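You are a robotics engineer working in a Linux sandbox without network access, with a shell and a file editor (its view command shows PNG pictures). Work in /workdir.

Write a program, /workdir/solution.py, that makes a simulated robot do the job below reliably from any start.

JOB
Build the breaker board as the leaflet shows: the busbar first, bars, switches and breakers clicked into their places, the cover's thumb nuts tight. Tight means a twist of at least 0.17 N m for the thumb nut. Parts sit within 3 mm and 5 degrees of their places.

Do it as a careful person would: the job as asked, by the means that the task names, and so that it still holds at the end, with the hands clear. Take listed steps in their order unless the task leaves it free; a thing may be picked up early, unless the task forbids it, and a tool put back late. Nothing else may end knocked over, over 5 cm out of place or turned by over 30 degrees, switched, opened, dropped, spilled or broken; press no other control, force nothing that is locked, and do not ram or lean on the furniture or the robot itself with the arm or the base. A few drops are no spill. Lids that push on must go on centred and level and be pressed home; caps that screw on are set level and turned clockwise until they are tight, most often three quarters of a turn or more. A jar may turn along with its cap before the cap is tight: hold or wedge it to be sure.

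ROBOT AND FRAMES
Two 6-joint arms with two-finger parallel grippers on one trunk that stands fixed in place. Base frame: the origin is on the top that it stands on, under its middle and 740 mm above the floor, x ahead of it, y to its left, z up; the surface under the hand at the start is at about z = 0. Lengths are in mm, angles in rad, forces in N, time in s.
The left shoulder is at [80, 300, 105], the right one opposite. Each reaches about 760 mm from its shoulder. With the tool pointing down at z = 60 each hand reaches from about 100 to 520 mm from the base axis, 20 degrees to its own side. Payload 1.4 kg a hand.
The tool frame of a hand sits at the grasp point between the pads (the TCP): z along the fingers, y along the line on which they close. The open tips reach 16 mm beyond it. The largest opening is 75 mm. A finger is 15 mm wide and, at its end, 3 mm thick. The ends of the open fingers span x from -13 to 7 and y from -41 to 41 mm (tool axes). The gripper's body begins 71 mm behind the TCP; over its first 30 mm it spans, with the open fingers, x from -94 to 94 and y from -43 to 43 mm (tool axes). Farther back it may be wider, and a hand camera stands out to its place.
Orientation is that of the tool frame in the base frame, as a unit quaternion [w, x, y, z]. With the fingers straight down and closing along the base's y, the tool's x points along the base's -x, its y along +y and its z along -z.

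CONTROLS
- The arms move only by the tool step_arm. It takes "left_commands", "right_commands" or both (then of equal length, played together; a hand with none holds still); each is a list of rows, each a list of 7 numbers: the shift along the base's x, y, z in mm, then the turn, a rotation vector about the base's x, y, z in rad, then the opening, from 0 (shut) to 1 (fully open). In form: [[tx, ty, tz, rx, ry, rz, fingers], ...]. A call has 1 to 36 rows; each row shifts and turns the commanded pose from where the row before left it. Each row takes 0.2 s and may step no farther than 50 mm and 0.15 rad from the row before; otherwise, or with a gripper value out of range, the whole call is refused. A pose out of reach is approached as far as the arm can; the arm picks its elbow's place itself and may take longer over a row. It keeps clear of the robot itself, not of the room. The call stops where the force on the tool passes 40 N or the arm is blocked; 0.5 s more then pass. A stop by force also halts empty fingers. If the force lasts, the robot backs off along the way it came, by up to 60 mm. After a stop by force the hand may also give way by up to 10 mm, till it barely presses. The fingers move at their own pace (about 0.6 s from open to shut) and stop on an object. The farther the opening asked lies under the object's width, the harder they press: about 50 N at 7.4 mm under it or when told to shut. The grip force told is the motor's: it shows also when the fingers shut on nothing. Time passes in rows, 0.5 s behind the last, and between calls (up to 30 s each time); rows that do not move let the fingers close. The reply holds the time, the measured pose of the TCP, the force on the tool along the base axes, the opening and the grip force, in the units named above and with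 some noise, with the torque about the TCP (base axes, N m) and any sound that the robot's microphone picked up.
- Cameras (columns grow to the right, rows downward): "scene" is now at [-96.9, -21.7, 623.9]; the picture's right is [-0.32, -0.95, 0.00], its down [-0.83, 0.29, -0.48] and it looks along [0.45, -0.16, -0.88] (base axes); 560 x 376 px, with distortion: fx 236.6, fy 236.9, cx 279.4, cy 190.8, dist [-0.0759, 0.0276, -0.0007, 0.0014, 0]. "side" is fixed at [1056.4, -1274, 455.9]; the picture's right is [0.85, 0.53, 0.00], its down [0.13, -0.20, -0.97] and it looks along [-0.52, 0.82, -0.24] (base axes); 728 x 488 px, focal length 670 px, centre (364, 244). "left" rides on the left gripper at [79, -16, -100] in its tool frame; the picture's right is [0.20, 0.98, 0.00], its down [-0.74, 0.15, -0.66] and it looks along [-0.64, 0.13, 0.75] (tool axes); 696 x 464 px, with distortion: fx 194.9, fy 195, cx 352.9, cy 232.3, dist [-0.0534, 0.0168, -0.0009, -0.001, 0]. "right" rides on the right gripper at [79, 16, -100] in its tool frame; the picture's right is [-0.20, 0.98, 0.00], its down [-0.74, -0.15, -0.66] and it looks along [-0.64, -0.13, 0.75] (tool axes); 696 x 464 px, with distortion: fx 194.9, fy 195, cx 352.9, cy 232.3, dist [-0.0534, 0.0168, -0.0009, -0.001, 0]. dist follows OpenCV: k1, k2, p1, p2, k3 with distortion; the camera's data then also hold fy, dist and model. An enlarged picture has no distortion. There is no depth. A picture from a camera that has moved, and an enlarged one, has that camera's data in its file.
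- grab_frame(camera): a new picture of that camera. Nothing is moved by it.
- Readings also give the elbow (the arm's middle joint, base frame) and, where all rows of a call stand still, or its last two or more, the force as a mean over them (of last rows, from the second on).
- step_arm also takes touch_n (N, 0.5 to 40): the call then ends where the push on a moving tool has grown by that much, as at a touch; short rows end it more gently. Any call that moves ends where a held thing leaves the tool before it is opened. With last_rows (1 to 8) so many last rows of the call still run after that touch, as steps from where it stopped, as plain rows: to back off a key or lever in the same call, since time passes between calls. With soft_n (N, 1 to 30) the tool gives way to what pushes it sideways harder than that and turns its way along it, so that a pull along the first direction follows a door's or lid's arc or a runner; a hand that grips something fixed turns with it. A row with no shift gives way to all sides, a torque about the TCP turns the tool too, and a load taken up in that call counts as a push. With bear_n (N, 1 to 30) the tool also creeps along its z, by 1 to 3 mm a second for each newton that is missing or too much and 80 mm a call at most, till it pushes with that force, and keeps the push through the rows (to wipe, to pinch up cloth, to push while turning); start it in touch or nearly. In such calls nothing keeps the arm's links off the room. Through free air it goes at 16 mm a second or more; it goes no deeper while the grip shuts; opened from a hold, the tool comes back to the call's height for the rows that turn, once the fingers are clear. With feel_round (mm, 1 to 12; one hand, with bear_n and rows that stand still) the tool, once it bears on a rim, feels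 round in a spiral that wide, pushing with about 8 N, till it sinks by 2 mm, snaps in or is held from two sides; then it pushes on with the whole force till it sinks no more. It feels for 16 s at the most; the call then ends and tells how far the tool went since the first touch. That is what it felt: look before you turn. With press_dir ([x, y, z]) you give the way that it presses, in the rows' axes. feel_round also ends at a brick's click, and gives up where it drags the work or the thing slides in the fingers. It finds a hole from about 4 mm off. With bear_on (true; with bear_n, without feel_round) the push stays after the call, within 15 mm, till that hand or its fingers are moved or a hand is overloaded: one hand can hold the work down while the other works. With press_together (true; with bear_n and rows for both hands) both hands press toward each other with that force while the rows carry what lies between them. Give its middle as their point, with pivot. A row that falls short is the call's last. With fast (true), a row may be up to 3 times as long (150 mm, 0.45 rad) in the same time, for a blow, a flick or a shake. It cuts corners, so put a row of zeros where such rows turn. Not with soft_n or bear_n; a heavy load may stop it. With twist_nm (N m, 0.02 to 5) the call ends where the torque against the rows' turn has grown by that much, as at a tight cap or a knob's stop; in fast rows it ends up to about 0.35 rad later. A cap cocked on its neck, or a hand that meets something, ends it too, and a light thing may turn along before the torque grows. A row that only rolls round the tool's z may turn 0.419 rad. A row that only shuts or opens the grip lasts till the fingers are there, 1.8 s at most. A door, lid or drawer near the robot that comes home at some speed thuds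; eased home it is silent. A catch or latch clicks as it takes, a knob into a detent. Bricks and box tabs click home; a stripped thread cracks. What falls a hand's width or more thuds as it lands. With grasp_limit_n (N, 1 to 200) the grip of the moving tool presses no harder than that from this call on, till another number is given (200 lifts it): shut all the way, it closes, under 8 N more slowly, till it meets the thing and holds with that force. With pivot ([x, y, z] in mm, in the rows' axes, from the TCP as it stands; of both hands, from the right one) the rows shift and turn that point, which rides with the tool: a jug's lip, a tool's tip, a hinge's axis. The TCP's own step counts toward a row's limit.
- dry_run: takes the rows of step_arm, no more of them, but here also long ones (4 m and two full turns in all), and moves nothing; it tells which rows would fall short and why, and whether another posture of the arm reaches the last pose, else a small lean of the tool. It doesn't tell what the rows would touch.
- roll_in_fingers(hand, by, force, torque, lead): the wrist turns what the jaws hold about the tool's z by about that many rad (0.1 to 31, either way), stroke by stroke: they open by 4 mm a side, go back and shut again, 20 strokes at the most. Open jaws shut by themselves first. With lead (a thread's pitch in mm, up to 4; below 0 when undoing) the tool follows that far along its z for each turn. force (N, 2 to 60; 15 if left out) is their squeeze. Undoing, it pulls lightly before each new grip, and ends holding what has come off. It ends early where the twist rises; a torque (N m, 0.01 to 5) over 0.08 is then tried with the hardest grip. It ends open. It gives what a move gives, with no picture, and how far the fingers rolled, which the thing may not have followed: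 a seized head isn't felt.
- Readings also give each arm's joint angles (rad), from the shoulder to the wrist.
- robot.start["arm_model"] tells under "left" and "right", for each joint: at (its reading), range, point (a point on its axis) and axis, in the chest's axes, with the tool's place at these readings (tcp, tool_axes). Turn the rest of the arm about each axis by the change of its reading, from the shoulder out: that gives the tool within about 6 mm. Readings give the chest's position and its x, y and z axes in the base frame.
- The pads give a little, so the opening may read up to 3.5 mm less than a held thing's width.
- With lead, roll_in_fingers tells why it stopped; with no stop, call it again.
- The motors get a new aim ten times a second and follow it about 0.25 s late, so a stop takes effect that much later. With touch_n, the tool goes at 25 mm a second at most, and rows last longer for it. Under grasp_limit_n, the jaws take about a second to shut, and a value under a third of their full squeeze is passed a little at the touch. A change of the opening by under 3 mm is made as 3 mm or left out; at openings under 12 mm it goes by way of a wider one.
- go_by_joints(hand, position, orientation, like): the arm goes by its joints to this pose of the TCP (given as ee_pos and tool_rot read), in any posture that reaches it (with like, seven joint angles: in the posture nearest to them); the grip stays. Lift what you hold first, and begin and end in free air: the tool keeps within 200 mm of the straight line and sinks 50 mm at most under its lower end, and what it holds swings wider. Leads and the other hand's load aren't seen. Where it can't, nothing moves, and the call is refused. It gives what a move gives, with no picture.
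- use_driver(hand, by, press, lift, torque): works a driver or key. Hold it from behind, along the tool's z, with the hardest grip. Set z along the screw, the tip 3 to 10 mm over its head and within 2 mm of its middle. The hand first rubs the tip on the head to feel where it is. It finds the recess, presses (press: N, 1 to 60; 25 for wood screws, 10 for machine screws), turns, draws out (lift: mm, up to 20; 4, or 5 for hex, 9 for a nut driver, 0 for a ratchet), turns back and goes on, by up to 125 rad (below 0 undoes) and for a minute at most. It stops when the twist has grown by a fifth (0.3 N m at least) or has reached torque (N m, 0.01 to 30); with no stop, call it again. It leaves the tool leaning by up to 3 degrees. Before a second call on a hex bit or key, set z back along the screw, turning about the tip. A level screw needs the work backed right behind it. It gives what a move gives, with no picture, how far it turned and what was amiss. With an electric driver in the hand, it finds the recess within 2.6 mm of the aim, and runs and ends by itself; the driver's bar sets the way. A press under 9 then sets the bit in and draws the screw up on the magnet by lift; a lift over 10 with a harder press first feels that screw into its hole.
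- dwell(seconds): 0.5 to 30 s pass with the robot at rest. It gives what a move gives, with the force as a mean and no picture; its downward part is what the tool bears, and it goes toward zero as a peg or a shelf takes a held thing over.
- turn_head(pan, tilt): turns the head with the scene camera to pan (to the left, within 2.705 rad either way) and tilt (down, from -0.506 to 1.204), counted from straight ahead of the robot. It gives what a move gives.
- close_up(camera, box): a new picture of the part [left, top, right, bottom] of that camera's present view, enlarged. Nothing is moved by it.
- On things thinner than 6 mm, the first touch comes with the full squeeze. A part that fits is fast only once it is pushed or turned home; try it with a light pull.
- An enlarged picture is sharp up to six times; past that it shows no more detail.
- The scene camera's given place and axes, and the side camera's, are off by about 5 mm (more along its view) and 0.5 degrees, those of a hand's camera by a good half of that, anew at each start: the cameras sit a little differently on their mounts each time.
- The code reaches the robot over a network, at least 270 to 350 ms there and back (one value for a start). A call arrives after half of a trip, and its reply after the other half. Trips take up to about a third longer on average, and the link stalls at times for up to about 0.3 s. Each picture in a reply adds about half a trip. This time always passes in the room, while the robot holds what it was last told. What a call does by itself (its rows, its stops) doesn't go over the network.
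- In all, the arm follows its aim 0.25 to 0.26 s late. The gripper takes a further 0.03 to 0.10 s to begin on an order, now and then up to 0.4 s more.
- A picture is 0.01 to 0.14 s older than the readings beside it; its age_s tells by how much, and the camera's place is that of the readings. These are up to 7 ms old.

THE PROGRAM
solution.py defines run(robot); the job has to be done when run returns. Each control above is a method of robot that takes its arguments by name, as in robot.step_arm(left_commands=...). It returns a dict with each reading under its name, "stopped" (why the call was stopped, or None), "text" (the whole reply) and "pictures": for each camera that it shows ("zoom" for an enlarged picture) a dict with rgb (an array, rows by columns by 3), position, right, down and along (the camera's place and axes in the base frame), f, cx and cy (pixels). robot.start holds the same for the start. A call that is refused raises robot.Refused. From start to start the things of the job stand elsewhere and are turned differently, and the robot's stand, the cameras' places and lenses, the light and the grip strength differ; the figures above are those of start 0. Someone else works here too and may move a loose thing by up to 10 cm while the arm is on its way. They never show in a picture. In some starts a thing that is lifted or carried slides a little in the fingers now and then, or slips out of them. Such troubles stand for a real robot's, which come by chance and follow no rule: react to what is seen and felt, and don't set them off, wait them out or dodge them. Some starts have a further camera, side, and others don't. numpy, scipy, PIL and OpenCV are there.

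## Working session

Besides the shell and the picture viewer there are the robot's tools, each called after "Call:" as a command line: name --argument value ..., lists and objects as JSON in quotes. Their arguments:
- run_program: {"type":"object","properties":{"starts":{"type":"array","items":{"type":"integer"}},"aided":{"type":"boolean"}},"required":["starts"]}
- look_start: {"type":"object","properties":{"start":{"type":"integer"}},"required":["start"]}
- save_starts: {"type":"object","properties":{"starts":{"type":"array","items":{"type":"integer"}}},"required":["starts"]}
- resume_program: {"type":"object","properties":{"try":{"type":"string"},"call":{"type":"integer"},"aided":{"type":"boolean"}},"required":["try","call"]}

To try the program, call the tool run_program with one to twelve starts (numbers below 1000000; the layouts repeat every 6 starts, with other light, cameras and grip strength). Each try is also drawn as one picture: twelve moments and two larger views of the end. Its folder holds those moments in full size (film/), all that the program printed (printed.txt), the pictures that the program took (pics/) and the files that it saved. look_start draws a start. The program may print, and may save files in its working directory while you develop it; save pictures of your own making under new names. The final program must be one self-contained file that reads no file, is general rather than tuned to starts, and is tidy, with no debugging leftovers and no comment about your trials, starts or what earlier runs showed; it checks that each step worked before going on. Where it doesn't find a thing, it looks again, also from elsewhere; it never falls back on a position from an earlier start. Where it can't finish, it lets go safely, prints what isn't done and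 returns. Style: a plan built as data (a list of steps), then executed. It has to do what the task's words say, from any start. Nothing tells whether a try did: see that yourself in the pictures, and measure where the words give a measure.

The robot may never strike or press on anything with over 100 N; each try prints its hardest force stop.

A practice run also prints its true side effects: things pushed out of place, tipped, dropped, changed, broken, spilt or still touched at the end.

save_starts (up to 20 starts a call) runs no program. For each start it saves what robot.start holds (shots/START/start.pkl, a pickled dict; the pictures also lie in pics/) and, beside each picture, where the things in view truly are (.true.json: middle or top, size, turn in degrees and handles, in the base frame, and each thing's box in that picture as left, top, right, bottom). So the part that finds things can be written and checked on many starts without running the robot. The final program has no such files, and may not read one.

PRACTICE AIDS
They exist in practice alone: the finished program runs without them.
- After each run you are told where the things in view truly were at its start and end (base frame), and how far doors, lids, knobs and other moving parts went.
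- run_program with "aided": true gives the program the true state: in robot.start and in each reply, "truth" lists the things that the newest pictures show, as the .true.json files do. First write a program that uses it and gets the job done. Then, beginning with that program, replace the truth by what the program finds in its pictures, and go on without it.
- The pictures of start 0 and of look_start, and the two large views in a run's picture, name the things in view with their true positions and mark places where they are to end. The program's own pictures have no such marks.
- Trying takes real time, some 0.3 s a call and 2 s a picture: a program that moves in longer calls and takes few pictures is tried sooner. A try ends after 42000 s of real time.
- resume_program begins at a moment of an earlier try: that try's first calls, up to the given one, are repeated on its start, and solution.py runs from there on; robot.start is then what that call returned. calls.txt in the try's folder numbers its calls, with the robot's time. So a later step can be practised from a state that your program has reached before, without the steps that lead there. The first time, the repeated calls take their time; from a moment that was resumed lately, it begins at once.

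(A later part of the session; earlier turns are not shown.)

Call:
run_program --starts '[100,101,102,103,104,105,106,107,108,109,110,111]'

```text
start 100: the program ran to its end; ended at 2119 s after 1176 calls; force stops 0; side effects: none; picture: runs/046_start100/film.png
truly, at the start (base frame, mm): comb busbar middle [410.0, -455.0, 10.0], turned -76.0 degrees; breaker board cover middle [675.0, -326.0, 41.0], turned -45.0 degrees; blue neutral bar middle [496.0, -322.0, 10.0], turned -52.0 degrees; green earth bar middle [567.0, -396.0, 10.0], turned -73.0 degrees; black main switch middle [302.0, 95.0, 37.0], turned -63.0 degrees; orange safety switch middle [176.0, -131.0, 37.0], turned -34.0 degrees; red breaker middle [117.0, 18.0, 37.0], turned -65.0 degrees; yellow breaker middle [347.0, 23.0, 37.0], turned -73.0 degrees; yellow breaker middle [67.0, 110.0, 37.0], turned -11.0 degrees; blue breaker middle [97.0, -111.0, 37.0], turned -46.0 degrees; blue breaker middle [166.0, -4.0, 37.0], turned -43.0 degrees; green breaker middle [213.0, 140.0, 37.0], turned -41.0 degrees; thumb nut middle [275.0, -78.0, 9.0], turned -57.0 degrees; thumb nut middle [297.0, -233.0, 9.0], turned -47.0 degrees; torch middle [297.0, 410.0, 22.0], turned -25.0 degrees; leaflet middle [700.0, -44.0, 133.0], turned -47.0 degrees
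truly, at the end (base frame, mm): comb busbar middle [384.0, -181.0, 14.0], turned -45.0 degrees; breaker board cover middle [410.0, -155.0, 55.0], turned -45.0 degrees; blue neutral bar middle [421.0, -76.0, 28.0], turned -45.0 degrees; green earth bar middle [489.0, -144.0, 28.0], turned -45.0 degrees; black main switch middle [359.0, -105.0, 62.0], turned -45.0 degrees; orange safety switch middle [385.0, -130.0, 62.0], turned -45.0 degrees; red breaker middle [404.0, -149.0, 62.0], turned -45.0 degrees; yellow breaker middle [416.0, -162.0, 62.0], turned -45.0 degrees; yellow breaker middle [429.0, -175.0, 62.0], turned -45.0 degrees; blue breaker middle [442.0, -187.0, 62.0], turned -45.0 degrees; blue breaker middle [455.0, -200.0, 62.0], turned -45.0 degrees; green breaker middle [467.0, -213.0, 62.0], turned -45.0 degrees; thumb nut middle [526.0, -184.0, 86.0], turned -70.0 degrees; thumb nut middle [294.0, -127.0, 86.0], turned -17.0 degrees; torch middle [297.0, 410.0, 22.0], turned -25.0 degrees

start 101: the program ran to its end; ended at 1990 s after 1141 calls; force stops 1, the hardest at 41 N; side effects: none; picture: runs/046_start101/film.png
truly, at the start (base frame, mm): comb busbar middle [472.0, -414.0, 10.0], turned -22.0 degrees; breaker board cover middle [673.0, -363.0, 41.0], turned -47.0 degrees; blue neutral bar middle [502.0, -354.0, 10.0], turned -45.0 degrees; green earth bar middle [596.0, -449.0, 10.0], turned -49.0 degrees; black main switch middle [388.0, 103.0, 37.0], turned -14.0 degrees; orange safety switch middle [193.0, -221.0, 37.0], turned -75.0 degrees; red breaker middle [133.0, 12.0, 37.0], turned -58.0 degrees; yellow breaker middle [257.0, -43.0, 37.0], turned -45.0 degrees; yellow breaker middle [49.0,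 95.0, 37.0], turned -30.0 degrees; blue breaker middle [189.0, -6.0, 37.0], turned -47.0 degrees; blue breaker middle [135.0, 103.0, 37.0], turned -60.0 degrees; green breaker middle [243.0, 146.0, 37.0], turned -74.0 degrees; thumb nut middle [302.0, -237.0, 9.0], turned -45.0 degrees; thumb nut middle [323.0, -296.0, 9.0], turned -54.0 degrees; torch middle [297.0, 410.0, 22.0], turned -25.0 degrees; leaflet middle [739.0, -100.0, 133.0], turned -49.0 degrees
truly, at the end (base frame, mm): comb busbar middle [384.0, -181.0, 14.0], turned -45.0 degrees; breaker board cover middle [411.0, -155.0, 55.0], turned -45.0 degrees; blue neutral bar middle [421.0, -76.0, 28.0], turned -45.0 degrees; green earth bar middle [489.0, -144.0, 28.0], turned -45.0 degrees; black main switch middle [359.0, -105.0, 62.0], turned -45.0 degrees; orange safety switch middle [385.0, -130.0, 62.0], turned -45.0 degrees; red breaker middle [404.0, -149.0, 62.0], turned -45.0 degrees; yellow breaker middle [416.0, -162.0, 62.0], turned -45.0 degrees; yellow breaker middle [429.0, -175.0, 62.0], turned -45.0 degrees; blue breaker middle [442.0, -187.0, 62.0], turned -45.0 degrees; blue breaker middle [455.0, -200.0, 62.0], turned -45.0 degrees; green breaker middle [467.0, -213.0, 62.0], turned -45.0 degrees; thumb nut middle [526.0, -184.0, 86.0], turned -99.0 degrees; thumb nut middle [294.0, -127.0, 86.0], turned -43.0 degrees; torch middle [297.0, 410.0, 22.0], turned -25.0 degrees

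start 102: the program ran to its end; ended at 2049 s after 1161 calls; force stops 0; side effects: none; picture: runs/046_start102/film.png
truly, at the start (base frame, mm): comb busbar middle [437.0, -408.0, 10.0], turned -21.0 degrees; breaker board cover middle [661.0, -305.0, 41.0], turned -43.0 degrees; blue neutral bar middle [491.0, -336.0, 10.0], turned -57.0 degrees; green earth bar middle [594.0, -419.0, 10.0], turned -34.0 degrees; black main switch middle [326.0, 147.0, 37.0], turned -11.0 degrees; orange safety switch middle [213.0, -238.0, 37.0], turned -66.0 degrees; red breaker middle [219.0, -54.0, 37.0], turned -54.0 degrees; yellow breaker middle [360.0, 1.0, 37.0], turned -58.0 degrees; yellow breaker middle [123.0, 44.0, 37.0], turned -71.0 degrees; blue breaker middle [126.0, -107.0, 37.0], turned -72.0 degrees; blue breaker middle [220.0, 194.0, 37.0], turned -43.0 degrees; green breaker middle [335.0, 50.0, 37.0], turned -49.0 degrees; thumb nut middle [300.0, -280.0, 9.0], turned -62.0 degrees; thumb nut middle [367.0, -284.0, 9.0], turned -48.0 degrees; torch middle [297.0, 410.0, 22.0], turned -25.0 degrees; leaflet middle [639.0, 34.0, 133.0], turned -44.0 degrees
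truly, at the end (base frame, mm): comb busbar middle [384.0, -181.0, 14.0], turned -45.0 degrees; breaker board cover middle [411.0, -155.0, 55.0], turned -45.0 degrees; blue neutral bar middle [421.0, -76.0, 28.0], turned -45.0 degrees; green earth bar middle [489.0, -144.0, 28.0], turned -45.0 degrees; black main switch middle [359.0, -105.0, 62.0], turned -45.0 degrees; orange safety switch middle [385.0, -130.0, 62.0], turned -45.0 degrees; red breaker middle [404.0, -149.0, 62.0], turned -45.0 degrees; yellow breaker middle [416.0, -162.0, 62.0], turned -46.0 degrees; yellow breaker middle [429.0, -175.0, 62.0], turned -45.0 degrees; blue breaker middle [442.0, -187.0, 62.0], turned -45.0 degrees; blue breaker middle [455.0, -200.0, 62.0], turned -45.0 degrees; green breaker middle [467.0, -213.0, 62.0], turned -45.0 degrees; thumb nut middle [294.0, -127.0, 86.0], turned -33.0 degrees; thumb nut middle [526.0, -184.0, 86.0], turned -161.0 degrees; torch middle [297.0, 410.0, 22.0], turned -25.0 degrees; leaflet middle [639.0, 34.0, 133.0], turned -44.0 degrees

start 103: the program ran to its end; ended at 1939 s after 1063 calls; force stops 0; side effects: none; picture: runs/046_start103/film.png
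truly, at the start (base frame, mm): comb busbar middle [339.0, -476.0, 10.0], turned -59.0 degrees; breaker board cover middle [636.0, -340.0, 41.0], turned -42.0 degrees; blue neutral bar middle [468.0, -399.0, 10.0], turned -45.0 degrees; green earth bar middle [534.0, -513.0, 10.0], turned -39.0 degrees; black main switch middle [251.0, 72.0, 37.0], turned -30.0 degrees; orange safety switch middle [128.0, -158.0, 37.0], turned -37.0 degrees; red breaker middle [36.0, -86.0, 37.0], turned -53.0 degrees; yellow breaker middle [200.0, -57.0, 37.0], turned -27.0 degrees; yellow breaker middle [59.0, 113.0, 37.0], turned -73.0 degrees; blue breaker middle [240.0, -100.0, 37.0], turned -28.0 degrees; blue breaker middle [111.0, -2.0, 37.0], turned -29.0 degrees; green breaker middle [184.0, 124.0, 37.0], turned -67.0 degrees; thumb nut middle [266.0, -270.0, 9.0], turned -37.0 degrees; thumb nut middle [320.0, -323.0, 9.0], turned -39.0 degrees; torch middle [262.0, 375.0, 22.0], turned -25.0 degrees; leaflet middle [648.0, -26.0, 133.0], turned -46.0 degrees
truly, at the end (base frame, mm): comb busbar middle [349.0, -217.0, 14.0], turned -45.0 degrees; breaker board cover middle [375.0, -190.0, 55.0], turned -45.0 degrees; blue neutral bar middle [386.0, -112.0, 28.0], turned -45.0 degrees; green earth bar middle [454.0, -180.0, 28.0], turned -45.0 degrees; black main switch middle [324.0, -140.0, 62.0], turned -45.0 degrees; orange safety switch middle [349.0, -165.0, 62.0], turned -45.0 degrees; red breaker middle [368.0, -185.0, 62.0], turned -45.0 degrees; yellow breaker middle [381.0, -197.0, 62.0], turned -45.0 degrees; yellow breaker middle [394.0, -210.0, 62.0], turned -45.0 degrees; blue breaker middle [419.0, -235.0, 62.0], turned -45.0 degrees; blue breaker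 middle [407.0, -223.0, 62.0], turned -45.0 degrees; green breaker middle [432.0, -248.0, 62.0], turned -45.0 degrees; thumb nut middle [491.0, -219.0, 86.0], turned -178.0 degrees; thumb nut middle [259.0, -163.0, 86.0], turned -163.0 degrees; torch middle [262.0, 375.0, 22.0], turned -25.0 degrees; leaflet middle [648.0, -26.0, 133.0], turned -46.0 degrees

start 104: the program ran to its end; ended at 2237 s after 1229 calls; force stops 1, the hardest at 40 N; side effects: none; picture: runs/046_start104/film.png
truly, at the start (base frame, mm): comb busbar middle [376.0, -443.0, 10.0], turned -40.0 degrees; breaker board cover middle [665.0, -325.0, 41.0], turned -51.0 degrees; blue neutral bar middle [430.0, -337.0, 10.0], turned -37.0 degrees; green earth bar middle [556.0, -447.0, 10.0], turned -52.0 degrees; black main switch middle [261.0, 43.0, 37.0], turned -41.0 degrees; orange safety switch middle [213.0, -216.0, 37.0], turned -62.0 degrees; red breaker middle [110.0, 21.0, 37.0], turned -65.0 degrees; yellow breaker middle [375.0, 37.0, 37.0], turned -46.0 degrees; yellow breaker middle [58.0, 90.0, 37.0], turned -66.0 degrees; blue breaker middle [153.0, -20.0, 37.0], turned -31.0 degrees; blue breaker middle [278.0, 195.0, 37.0], turned -63.0 degrees; green breaker middle [354.0, 105.0, 37.0], turned -45.0 degrees; thumb nut middle [288.0, -248.0, 9.0], turned -64.0 degrees; thumb nut middle [353.0, -311.0, 9.0], turned -60.0 degrees; torch middle [297.0, 410.0, 22.0], turned -25.0 degrees; leaflet middle [638.0, 48.0, 133.0], turned -46.0 degrees
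truly, at the end (base frame, mm): comb busbar middle [384.0, -181.0, 14.0], turned -45.0 degrees; breaker board cover middle [411.0, -155.0, 55.0], turned -45.0 degrees; blue neutral bar middle [421.0, -76.0, 28.0], turned -45.0 degrees; green earth bar middle [489.0, -144.0, 28.0], turned -45.0 degrees; black main switch middle [359.0, -105.0, 62.0], turned -45.0 degrees; orange safety switch middle [385.0, -130.0, 62.0], turned -45.0 degrees; red breaker middle [404.0, -149.0, 62.0], turned -45.0 degrees; yellow breaker middle [429.0, -175.0, 62.0], turned -45.0 degrees; yellow breaker middle [416.0, -162.0, 62.0], turned -45.0 degrees; blue breaker middle [442.0, -187.0, 62.0], turned -45.0 degrees; blue breaker middle [455.0, -200.0, 62.0], turned -45.0 degrees; green breaker middle [467.0, -213.0, 62.0], turned -45.0 degrees; thumb nut middle [294.0, -127.0, 86.0], turned -77.0 degrees; thumb nut middle [526.0, -184.0, 86.0], turned -121.0 degrees; torch middle [297.0, 410.0, 22.0], turned -25.0 degrees; leaflet middle [638.0, 48.0, 133.0], turned -46.0 degrees

start 105: the program ran to its end; ended at 1885 s after 1074 calls; force stops 0; side effects: none; picture: runs/046_start105/film.png
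truly, at the start (base frame, mm): comb busbar middle [418.0, -408.0, 10.0], turned -59.0 degrees; breaker board cover middle [700.0, -302.0, 41.0], turned -52.0 degrees; blue neutral bar middle [506.0, -327.0, 10.0], turned -72.0 degrees; green earth bar middle [575.0, -491.0, 10.0], turned -14.0 degrees; black main switch middle [353.0, 155.0, 37.0], turned -73.0 degrees; orange safety switch middle [176.0, -94.0, 37.0], turned -67.0 degrees; red breaker middle [133.0, 23.0, 37.0], turned -64.0 degrees; yellow breaker middle [402.0, 74.0, 37.0], turned -40.0 degrees; yellow breaker middle [84.0, -78.0, 37.0], turned -41.0 degrees; blue breaker middle [240.0, 24.0, 37.0], turned -28.0 degrees; blue breaker middle [120.0, 130.0, 37.0], turned -67.0 degrees; green breaker middle [202.0, 101.0, 37.0], turned -59.0 degrees; thumb nut middle [259.0, -195.0, 9.0], turned -23.0 degrees; thumb nut middle [280.0, -247.0, 9.0], turned -27.0 degrees; torch middle [297.0, 410.0, 22.0], turned -25.0 degrees; leaflet middle [656.0, 61.0, 133.0], turned -46.0 degrees
truly, at the end (base frame, mm): comb busbar middle [384.0, -181.0, 14.0], turned -45.0 degrees; breaker board cover middle [410.0, -155.0, 55.0], turned -45.0 degrees; blue neutral bar middle [421.0, -76.0, 28.0], turned -45.0 degrees; green earth bar middle [489.0, -144.0, 28.0], turned -45.0 degrees; black main switch middle [359.0, -105.0, 62.0], turned -45.0 degrees; orange safety switch middle [385.0, -130.0, 62.0], turned -45.0 degrees; red breaker middle [404.0, -149.0, 62.0], turned -45.0 degrees; yellow breaker middle [429.0, -175.0, 62.0], turned -45.0 degrees; yellow breaker middle [416.0, -162.0, 62.0], turned -45.0 degrees; blue breaker middle [442.0, -187.0, 62.0], turned -45.0 degrees; blue breaker middle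 [455.0, -200.0, 62.0], turned -45.0 degrees; green breaker middle [467.0, -213.0, 62.0], turned -45.0 degrees; thumb nut middle [526.0, -184.0, 86.0], turned -160.0 degrees; thumb nut middle [294.0, -127.0, 86.0], turned -36.0 degrees; torch middle [297.0, 410.0, 22.0], turned -25.0 degrees; leaflet middle [656.0, 61.0, 133.0], turned -46.0 degrees

start 106: the program ran to its end; ended at 2269 s after 1244 calls; force stops 0; side effects: none; picture: runs/046_start106/film.png
truly, at the start (base frame, mm): comb busbar middle [410.0, -455.0, 10.0], turned -76.0 degrees; breaker board cover middle [675.0, -326.0, 41.0], turned -45.0 degrees; blue neutral bar middle [496.0, -322.0, 10.0], turned -52.0 degrees; green earth bar middle [567.0, -396.0, 10.0], turned -73.0 degrees; black main switch middle [302.0, 95.0, 37.0], turned -63.0 degrees; orange safety switch middle [176.0, -131.0, 37.0], turned -34.0 degrees; red breaker middle [117.0, 18.0, 37.0], turned -65.0 degrees; yellow breaker middle [347.0, 23.0, 37.0], turned -73.0 degrees; yellow breaker middle [67.0, 110.0, 37.0], turned -11.0 degrees; blue breaker middle [97.0, -111.0, 37.0], turned -46.0 degrees; blue breaker middle [166.0, -4.0, 37.0], turned -43.0 degrees; green breaker middle [213.0, 140.0, 37.0], turned -41.0 degrees; thumb nut middle [275.0, -78.0, 9.0], turned -57.0 degrees; thumb nut middle [297.0, -233.0, 9.0], turned -47.0 degrees; torch middle [297.0, 410.0, 22.0], turned -25.0 degrees; leaflet middle [700.0, -44.0, 133.0], turned -47.0 degrees
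truly, at the end (base frame, mm): comb busbar middle [384.0, -181.0, 14.0], turned -45.0 degrees; breaker board cover middle [411.0, -155.0, 55.0], turned -45.0 degrees; blue neutral bar middle [421.0, -76.0, 28.0], turned -46.0 degrees; green earth bar middle [489.0, -144.0, 28.0], turned -45.0 degrees; black main switch middle [359.0, -105.0, 62.0], turned -46.0 degrees; orange safety switch middle [385.0, -130.0, 62.0], turned -45.0 degrees; red breaker middle [404.0, -149.0, 62.0], turned -45.0 degrees; yellow breaker middle [416.0, -162.0, 62.0], turned -45.0 degrees; yellow breaker middle [429.0, -175.0, 62.0], turned -45.0 degrees; blue breaker middle [455.0, -200.0, 62.0], turned -45.0 degrees; blue breaker middle [442.0, -187.0, 62.0], turned -45.0 degrees; green breaker middle [467.0, -213.0, 62.0], turned -45.0 degrees; thumb nut middle [526.0, -184.0, 86.0], turned -70.0 degrees; thumb nut middle [294.0, -127.0, 86.0], turned -18.0 degrees; torch middle [297.0, 410.0, 22.0], turned -25.0 degrees

start 107: the program ran to its end; ended at 1968 s after 1105 calls; force stops 0; side effects: none; picture: runs/046_start107/film.png
truly, at the start (base frame, mm): comb busbar middle [472.0, -414.0, 10.0], turned -22.0 degrees; breaker board cover middle [673.0, -363.0, 41.0], turned -47.0 degrees; blue neutral bar middle [502.0, -354.0, 10.0], turned -45.0 degrees; green earth bar middle [596.0, -449.0, 10.0], turned -49.0 degrees; black main switch middle [388.0, 103.0, 37.0], turned -14.0 degrees; orange safety switch middle [193.0, -221.0, 37.0], turned -75.0 degrees; red breaker middle [133.0, 12.0, 37.0], turned -58.0 degrees; yellow breaker middle [257.0, -43.0, 37.0], turned -45.0 degrees; yellow breaker middle [49.0, 95.0, 37.0], turned -30.0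 degrees; blue breaker middle [189.0, -6.0, 37.0], turned -47.0 degrees; blue breaker middle [135.0, 103.0, 37.0], turned -60.0 degrees; green breaker middle [243.0, 146.0, 37.0], turned -74.0 degrees; thumb nut middle [302.0, -237.0, 9.0], turned -45.0 degrees; thumb nut middle [323.0, -296.0, 9.0], turned -54.0 degrees; torch middle [297.0, 410.0, 22.0], turned -25.0 degrees; leaflet middle [739.0, -100.0, 133.0], turned -49.0 degrees
truly, at the end (base frame, mm): comb busbar middle [385.0, -182.0, 14.0], turned -45.0 degrees; breaker board cover middle [411.0, -155.0, 55.0], turned -45.0 degrees; blue neutral bar middle [421.0, -76.0, 28.0], turned -45.0 degrees; green earth bar middle [489.0, -144.0, 28.0], turned -45.0 degrees; black main switch middle [359.0, -105.0, 62.0], turned -45.0 degrees; orange safety switch middle [385.0, -130.0, 62.0], turned -45.0 degrees; red breaker middle [404.0, -149.0, 62.0], turned -45.0 degrees; yellow breaker middle [416.0, -162.0, 62.0], turned -45.0 degrees; yellow breaker middle [429.0, -175.0, 62.0], turned -45.0 degrees; blue breaker middle [442.0, -187.0, 62.0], turned -45.0 degrees; blue breaker middle [455.0, -200.0, 62.0], turned -46.0 degrees; green breaker middle [467.0, -213.0, 62.0], turned -45.0 degrees; thumb nut middle [526.0, -184.0, 86.0], turned -99.0 degrees; thumb nut middle [294.0, -127.0, 86.0], turned -34.0 degrees; torch middle [297.0, 410.0, 22.0], turned -25.0 degrees

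start 108: the program ran to its end; ended at 1975 s after 1104 calls; force stops 0; side effects: none; picture: runs/046_start108/film.png
truly, at the start (base frame, mm): comb busbar middle [437.0, -408.0, 10.0], turned -21.0 degrees; breaker board cover middle [661.0, -305.0, 41.0], turned -43.0 degrees; blue neutral bar middle [491.0, -336.0, 10.0], turned -57.0 degrees; green earth bar middle [594.0, -419.0, 10.0], turned -34.0 degrees; black main switch middle [326.0, 147.0, 37.0], turned -11.0 degrees; orange safety switch middle [213.0, -238.0, 37.0], turned -66.0 degrees; red breaker middle [219.0, -54.0, 37.0], turned -54.0 degrees; yellow breaker middle [360.0, 1.0, 37.0], turned -58.0 degrees; yellow breaker middle [123.0, 44.0, 37.0], turned -71.0 degrees; blue breaker middle [126.0, -107.0, 37.0], turned -72.0 degrees; blue breaker middle [220.0, 194.0, 37.0], turned -43.0 degrees; green breaker middle [335.0, 50.0, 37.0], turned -49.0 degrees; thumb nut middle [300.0, -280.0, 9.0], turned -62.0 degrees; thumb nut middle [367.0, -284.0, 9.0], turned -48.0 degrees; torch middle [297.0, 410.0, 22.0], turned -25.0 degrees; leaflet middle [639.0, 34.0, 133.0], turned -44.0 degrees
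truly, at the end (base frame, mm): comb busbar middle [385.0, -182.0, 14.0], turned -45.0 degrees; breaker board cover middle [411.0, -155.0, 55.0], turned -45.0 degrees; blue neutral bar middle [421.0, -76.0, 28.0], turned -45.0 degrees; green earth bar middle [489.0, -144.0, 28.0], turned -45.0 degrees; black main switch middle [359.0, -105.0, 62.0], turned -45.0 degrees; orange safety switch middle [385.0, -130.0, 62.0], turned -45.0 degrees; red breaker middle [404.0, -149.0, 62.0], turned -45.0 degrees; yellow breaker middle [416.0, -162.0, 62.0], turned -45.0 degrees; yellow breaker middle [429.0, -175.0, 62.0], turned -45.0 degrees; blue breaker middle [442.0, -187.0, 62.0], turned -45.0 degrees; blue breaker middle [455.0, -200.0, 62.0], turned -45.0 degrees; green breaker middle [467.0, -213.0, 62.0], turned -45.0 degrees; thumb nut middle [294.0, -127.0, 86.0], turned -49.0 degrees; thumb nut middle [526.0, -184.0, 86.0], turned -157.0 degrees; torch middle [297.0, 410.0, 22.0], turned -25.0 degrees; leaflet middle [639.0, 34.0, 133.0], turned -44.0 degrees

start 109: the program ran to its end; ended at 1714 s after 971 calls; force stops 0; side effects: none; picture: runs/046_start109/film.png
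truly, at the start (base frame, mm): comb busbar middle [339.0, -476.0, 10.0], turned -59.0 degrees; breaker board cover middle [636.0, -340.0, 41.0], turned -42.0 degrees; blue neutral bar middle [468.0, -399.0, 10.0], turned -45.0 degrees; green earth bar middle [534.0, -513.0, 10.0], turned -39.0 degrees; black main switch middle [251.0, 72.0, 37.0], turned -30.0 degrees; orange safety switch middle [128.0, -158.0, 37.0], turned -37.0 degrees; red breaker middle [36.0, -86.0, 37.0], turned -53.0 degrees; yellow breaker middle [200.0, -57.0, 37.0], turned -27.0 degrees; yellow breaker middle [59.0, 113.0, 37.0], turned -73.0 degrees; blue breaker middle [240.0, -100.0, 37.0], turned -28.0 degrees; blue breaker middle [111.0, -2.0, 37.0], turned -29.0 degrees; green breaker middle [184.0, 124.0, 37.0], turned -67.0 degrees; thumb nut middle [266.0, -270.0, 9.0], turned -37.0 degrees; thumb nut middle [320.0, -323.0, 9.0], turned -39.0 degrees; torch middle [262.0, 375.0, 22.0], turned -25.0 degrees; leaflet middle [648.0, -26.0, 133.0], turned -46.0 degrees
truly, at the end (base frame, mm): comb busbar middle [348.0, -217.0, 14.0], turned -45.0 degrees; breaker board cover middle [375.0, -190.0, 55.0], turned -45.0 degrees; blue neutral bar middle [386.0, -112.0, 28.0], turned -45.0 degrees; green earth bar middle [454.0, -180.0, 28.0], turned -45.0 degrees; black main switch middle [324.0, -140.0, 62.0], turned -45.0 degrees; orange safety switch middle [349.0, -165.0, 62.0], turned -45.0 degrees; red breaker middle [368.0, -185.0, 62.0], turned -45.0 degrees; yellow breaker middle [381.0, -197.0, 62.0], turned -45.0 degrees; yellow breaker middle [394.0, -210.0, 62.0], turned -45.0 degrees; blue breaker middle [407.0, -223.0, 62.0], turned -45.0 degrees; blue breaker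 middle [419.0, -235.0, 62.0], turned -45.0 degrees; green breaker middle [432.0, -248.0, 62.0], turned -45.0 degrees; thumb nut middle [491.0, -219.0, 86.0], turned -168.0 degrees; thumb nut middle [259.0, -163.0, 86.0], turned -163.0 degrees; torch middle [262.0, 375.0, 22.0], turned -25.0 degrees; leaflet middle [648.0, -26.0, 133.0], turned -46.0 degrees

start 110: the program ran to its end; ended at 2099 s after 1186 calls; force stops 0; side effects: none; picture: runs/046_start110/film.png
truly, at the start (base frame, mm): comb busbar middle [376.0, -443.0, 10.0], turned -40.0 degrees; breaker board cover middle [665.0, -325.0, 41.0], turned -51.0 degrees; blue neutral bar middle [430.0, -337.0, 10.0], turned -37.0 degrees; green earth bar middle [556.0, -447.0, 10.0], turned -52.0 degrees; black main switch middle [261.0, 43.0, 37.0], turned -41.0 degrees; orange safety switch middle [213.0, -216.0, 37.0], turned -62.0 degrees; red breaker middle [110.0, 21.0, 37.0], turned -65.0 degrees; yellow breaker middle [375.0, 37.0, 37.0], turned -46.0 degrees; yellow breaker middle [58.0, 90.0, 37.0], turned -66.0 degrees; blue breaker middle [153.0, -20.0, 37.0], turned -31.0 degrees; blue breaker middle [278.0, 195.0, 37.0], turned -63.0 degrees; green breaker middle [354.0, 105.0, 37.0], turned -45.0 degrees; thumb nut middle [288.0, -248.0, 9.0], turned -64.0 degrees; thumb nut middle [353.0, -311.0, 9.0], turned -60.0 degrees; torch middle [297.0, 410.0, 22.0], turned -25.0 degrees; leaflet middle [638.0, 48.0, 133.0], turned -46.0 degrees
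truly, at the end (base frame, mm): comb busbar middle [384.0, -181.0, 14.0], turned -45.0 degrees; breaker board cover middle [411.0, -155.0, 55.0], turned -45.0 degrees; blue neutral bar middle [421.0, -76.0, 28.0], turned -45.0 degrees; green earth bar middle [489.0, -144.0, 28.0], turned -45.0 degrees; black main switch middle [359.0, -105.0, 62.0], turned -45.0 degrees; orange safety switch middle [385.0, -130.0, 62.0], turned -45.0 degrees; red breaker middle [404.0, -149.0, 62.0], turned -45.0 degrees; yellow breaker middle [416.0, -162.0, 62.0], turned -45.0 degrees; yellow breaker middle [429.0, -175.0, 62.0], turned -45.0 degrees; blue breaker middle [442.0, -187.0, 62.0], turned -45.0 degrees; blue breaker middle [455.0, -200.0, 62.0], turned -45.0 degrees; green breaker middle [467.0, -213.0, 62.0], turned -45.0 degrees; thumb nut middle [294.0, -127.0, 86.0], turned -63.0 degrees; thumb nut middle [526.0, -184.0, 86.0], turned -132.0 degrees; torch middle [297.0, 410.0, 22.0], turned -25.0 degrees; leaflet middle [638.0, 48.0, 133.0], turned -46.0 degrees

start 111: the program ran to its end; ended at 2084 s after 1174 calls; force stops 0; side effects: none; picture: runs/046_start111/film.png
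truly, at the start (base frame, mm): comb busbar middle [418.0, -408.0, 10.0], turned -59.0 degrees; breaker board cover middle [700.0, -302.0, 41.0], turned -52.0 degrees; blue neutral bar middle [506.0, -327.0, 10.0], turned -72.0 degrees; green earth bar middle [575.0, -491.0, 10.0], turned -14.0 degrees; black main switch middle [353.0, 155.0, 37.0], turned -73.0 degrees; orange safety switch middle [176.0, -94.0, 37.0], turned -67.0 degrees; red breaker middle [133.0, 23.0, 37.0], turned -64.0 degrees; yellow breaker middle [402.0, 74.0, 37.0], turned -40.0 degrees; yellow breaker middle [84.0, -78.0, 37.0], turned -41.0 degrees; blue breaker middle [240.0, 24.0, 37.0], turned -28.0 degrees; blue breaker middle [120.0, 130.0, 37.0], turned -67.0 degrees; green breaker middle [202.0, 101.0, 37.0], turned -59.0 degrees; thumb nut middle [259.0, -195.0, 9.0], turned -23.0 degrees; thumb nut middle [280.0, -247.0, 9.0], turned -27.0 degrees; torch middle [297.0, 410.0, 22.0], turned -25.0 degrees; leaflet middle [656.0, 61.0, 133.0], turned -46.0 degrees
truly, at the end (base frame, mm): comb busbar middle [384.0, -182.0, 14.0], turned -45.0 degrees; breaker board cover middle [410.0, -154.0, 55.0], turned -45.0 degrees; blue neutral bar middle [421.0, -76.0, 28.0], turned -45.0 degrees; green earth bar middle [489.0, -144.0, 28.0], turned -45.0 degrees; black main switch middle [359.0, -105.0, 62.0], turned -45.0 degrees; orange safety switch middle [385.0, -130.0, 62.0], turned -45.0 degrees; red breaker middle [404.0, -149.0, 62.0], turned -45.0 degrees; yellow breaker middle [429.0, -175.0, 62.0], turned -45.0 degrees; yellow breaker middle [416.0, -162.0, 62.0], turned -45.0 degrees; blue breaker middle [442.0, -187.0, 62.0], turned -45.0 degrees; blue breaker middle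 [455.0, -200.0, 62.0], turned -45.0 degrees; green breaker middle [467.0, -213.0, 62.0], turned -45.0 degrees; thumb nut middle [526.0, -184.0, 86.0], turned -161.0 degrees; thumb nut middle [294.0, -127.0, 86.0], turned -1.0 degrees; torch middle [297.0, 410.0, 22.0], turned -25.0 degrees; leaflet middle [656.0, 61.0, 133.0], turned -46.0 degrees
```

```bash
cd /workdir; cp solution.py solution_046.py; for s in $(seq 100 111); do echo "== $s"; cat runs/046_start$s/printed.txt | head; done; ls runs/046_start100 runs/046_start100/film; head -20 runs/046_start100/calls.txt; tail -30 runs/046_start100/calls.txt; df -h . | tail -1
```

```text
== 100
== 101
== 102
== 103
== 104
== 105
== 106
== 107
== 108
== 109
== 110
== 111
runs/046_start100:
calls.txt
film
film.png
pics
printed.txt
solution.py

runs/046_start100/film:
00_0s.png
01_85s.png
02_136s.png
03_189s.png
04_312s.png
05_486s.png
06_756s.png
07_966s.png
08_1200s.png
09_1408s.png
10_1733s.png
11_2119s.png
1 0.2 s grab_frame
2 0.7 s close_up
3 7.4 s step_arm
4 7.7 s grab_frame
5 8.2 s close_up
6 10.1 s turn_head
7 10.5 s grab_frame
8 10.9 s close_up
9 11.4 s close_up
10 11.9 s close_up
11 12.4 s close_up
12 12.9 s close_up
13 13.4 s close_up
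14 13.9 s close_up
15 14.4 s close_up
16 14.9 s close_up
17 52.5 s step_arm
18 52.8 s grab_frame
19 58.8 s step_arm
20 59.1 s grab_frame
1147 2032.9 s step_arm
1148 2039.1 s step_arm
1149 2040.7 s step_arm
1150 2046.5 s step_arm
1151 2048.2 s step_arm
1152 2054.2 s step_arm
1153 2055.9 s step_arm
1154 2061.7 s step_arm
1155 2063.3 s step_arm
1156 2069.4 s step_arm
1157 2071.0 s step_arm
1158 2076.9 s step_arm
1159 2078.5 s step_arm
1160 2084.6 s step_arm
1161 2086.2 s step_arm
1162 2090.3 s step_arm
1163 2091.9 s step_arm
1164 2093.6 s step_arm
1165 2095.2 s step_arm
1166 2096.8 s step_arm
1167 2098.5 s step_arm
1168 2100.1 s step_arm
1169 2102.6 s step_arm
1170 2104.0 s step_arm
1171 2105.8 s step_arm
1172 2106.2 s grab_frame
1173 2106.7 s close_up
1174 2109.8 s step_arm
1175 2111.6 s step_arm
1176 2118.9 s step_arm
/dev/vda        252G   13G   69G  16% /
```

View /workdir/runs/046_start100/film.png

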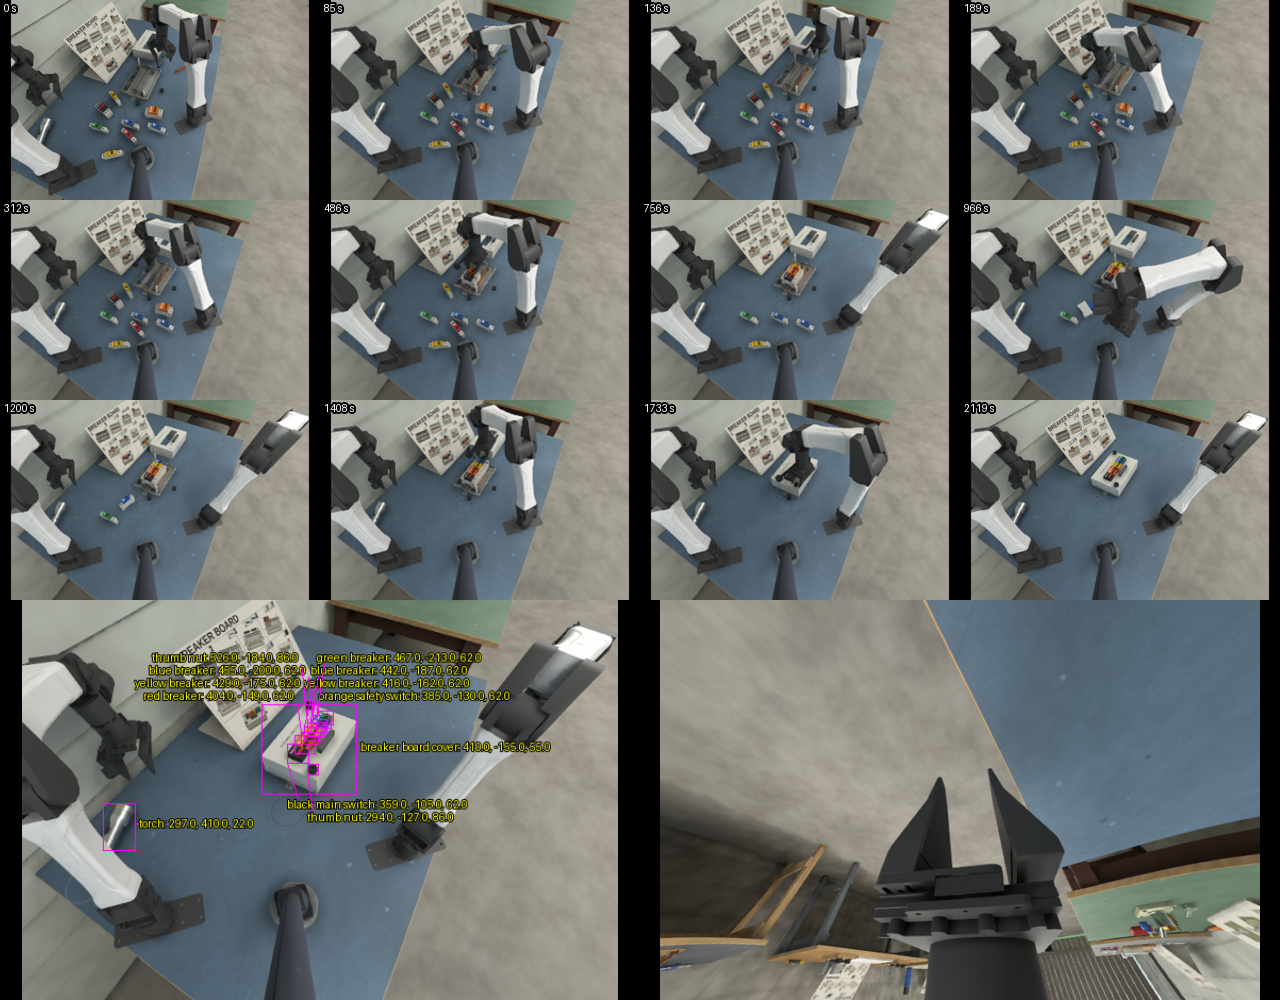

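```bash
cd /workdir && wc src/*.py && cat src/i_job.py | head -420
```

```text
   140    609   4376 src/a_geom.py
   163   1023   7787 src/b_shape.py
   112    963   5934 src/c_models.py
   122    934   6464 src/cc_kinds.py
   253   1701  13183 src/d_view.py
   120    857   6546 src/dd_find.py
   285   1715  14140 src/e_arm.py
   233   1524  12584 src/f_world.py
   288   1823  14097 src/g_plan.py
   322   1603  13506 src/h_hand.py
   161    812   6737 src/i_job.py
  2199  13564 105354 total


# ---------------------------------------------------------------- the job

Step = collections.namedtuple('Step', 'part place rise aside gates fasten force')

# place: on the board. rise, aside: where the part comes from. gates: heights over the place where it gets tight.
# force: how hard it is pressed down at the most, in N.
PLAN = [
    Step('busbar', (0, -36.4, 4), 40, 0, (10,), lay, 25),
    Step('blue neutral bar', (-48, 64, 18), 30, 0, (5.5,), click, 45),
    Step('green earth bar', (48, 64, 18), 30, 0, (5.5,), click, 45),
    Step('black main switch', (-72, 0, 25.5), 32, 5, (4.7,), click, 45),
    Step('orange safety switch', (-36, 0, 25.5), 32, 6, (4.7,), click, 45),
    Step('red breaker', (-9, 0, 25.5), 32, 6, (4.7,), click, 45),
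    Step('yellow breaker', (9, 0, 25.5), 32, 6, (4.7,), click, 45),
    Step('yellow breaker', (27, 0, 25.5), 32, 6, (4.7,), click, 45),
    Step('blue breaker', (45, 0, 25.5), 32, 6, (4.7,), click, 45),
    Step('blue breaker', (63, 0, 25.5), 32, 6, (4.7,), click, 45),
    Step('green breaker', (81, 0, 25.5), 32, 4, (16.2, 4.7), click, 45),
    Step('cover', (0, 0, 12.2), 100, 0, (18.5, 13.4, 9.8), lay, 10),
    Step('thumb nut', (-102, -62, 76.5), 30, 0, (11.5,), screw, 10),
    Step('thumb nut', (102, 62, 76.5), 30, 0, (11.5,), screw, 10),
]
ATTEMPTS = 8
FAILURES = (Trouble, ValueError, RuntimeError, cv2.error)   # the libraries raise these on a picture of no use


def choose(world, step):
    """The part to take next and its move: into its place if that goes well, else to a handier spot."""
    things = [t for t in world.loose if t.kind.name == step.part]
    if not things:
        raise Trouble(f'no {step.part} is in sight')
    approach = world.board.T[:3, :3] @ (2 * step.aside, 0, step.rise)
    options = fittings(world, things[0], world.board.T @ shift(*step.place), approach)
    if not options:
        raise Trouble(f'the place of the {step.part} cannot be reached')
    for thing in things:
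        if thing.on_board:
            start = min((thing.T @ twin for twin in thing.kind.twins), key=lambda T: np.abs(T - options[0].end).sum())
            return options[0]._replace(start=start), thing, True
    moves = [(direct_move(world, t, options), t, True) for t in things]
    moves = [m for m in moves if m[0]]
    if not any(move.cost < options[0].cost + 5 or thing.shifted for move, thing, _ in moves):
        shifts = [(shifting_move(world, t, options[:1]), t, False) for t in things]
        moves += [(move._replace(cost=move.cost + 2), thing, False) for move, thing, _ in shifts if move]
    if moves:
        return min(moves, key=lambda m: m[0].cost)
    move, neighbour = clearing_move(world, things[0])
    if move is None:
        world.mishaps.clear()
        world.blanks.append(things[0].T)
        raise Trouble(f'the {step.part} cannot be grasped')
    return move, neighbour, False


def move_part(world, step):
    """Takes the step's part into its place, or to a spot from where that can be done."""
    move, thing, direct = choose(world, step)
    log('MOVE', thing.kind.name, thing.T[:2, 3], describe(move), 'direct' if direct else move.end[:2, 3])  #DBG
    arm, in_place = move.arm, thing.on_board
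    world.mishaps.append((arm.side, move.start @ move.grasp.T))
    take(world, thing, move)
    if not in_place:
        lift(world, arm)
    world.mishaps[-1] = (arm.side, move.end @ move.grasp.T)
    if direct:
        if not in_place:
            bring(world, arm, step, move.end)
        install(world, arm, step, move.end)
        check_seat(world, arm, thing, move.end)
        world.build_in(thing, step.place, thing.kind.name.endswith(('switch', 'breaker')))
    else:
        thing.shifted = True
        put_down(world, arm, move.end)
    world.mishaps.pop()


def carry_out(world, step):
    checkpoint(step)  #DBG
    for _ in range(10):
        if (step.part, step.place) not in world.built:
            move_part(world, step)
    if (step.part, step.place) not in world.built:
        raise Trouble(f'the {step.part} cannot be brought within reach')
    if step.fasten is click:
        press_home(world)


def withdraw(world):
    """Leaves both hands empty and clear of everything."""
    for arm in world.arms:
        if np.abs(arm.q - arm.home).max() > 0.1:
            if not arm.held:
                arm.squeeze(max(arm.grip, arm.opening + TIGHT_PLAY))
            if arm.tool()[2, 3] < 200:
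                arm.rise(25)
        if arm.held:
            move = setting_down(world, arm.held, [Option(0.0, arm, arm.grasp, None, None)])
            if move is None:
                raise Trouble(f'there is no room to put the {arm.held.kind.name} down')
            put_down(world, arm, move.end)
        park(world, arm)


def release(world):
    """The last resort: lowers what a hand still holds till it rests on something, and lets go."""
    for arm in world.arms:
        if arm.held:
            arm.slide(moved(arm.tool(), -(height_of(arm.held.shape, arm.held.T) + 5) * UP), touch_n=8)
            let_go(arm, JAW_PLAY)


def persist(world, action, *details):
    """Tries an action till it works, starting afresh each time; returns why it doesn't, or None."""
    for attempt in range(ATTEMPTS):
        try:
            if attempt:
                withdraw(world)
                look_round(world)
            return action(world, *details)
        except (*FAILURES, world.robot.Refused) as trouble:
            log('TROUBLE', trouble)  #DBG
            reason = trouble
    return reason


def prepare(world):
    """Measures the hands' cameras, finds everything, and has a hand learn from the board how its readings err."""
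    if world.elbow_room is None:
        for arm in world.arms:
            world.find_mount(arm)
            park(world, arm)
        look_round(world)
    if not world.board:
        raise Trouble('the board is not in sight')
    tool = world.board.T @ Grasp((0, 0, 110), 0, 0, 6, 0, 0).T
    arm = world.handiest(tool)
    go(world, arm, tool)
    sight_board(world, arm, arm.snap())


def execute(world, plan):
    """Does the steps in their order; returns why it stopped short, or None."""
    reason = persist(world, prepare)
    for step in plan:
        reason = reason or persist(world, carry_out, step)
    return reason


def run(robot):
    world = World(robot, [step.part for step in PLAN])
    reason = execute(world, PLAN)
    if persist(world, withdraw):
        try:
            release(world)
            withdraw(world)
        except (*FAILURES, robot.Refused) as trouble:
            print(f'The hands are not clear, since {trouble}.')
    if reason:
        print(f'Not done, since {reason}:', ', '.join(step.part for step in PLAN[len(world.built):]))
```

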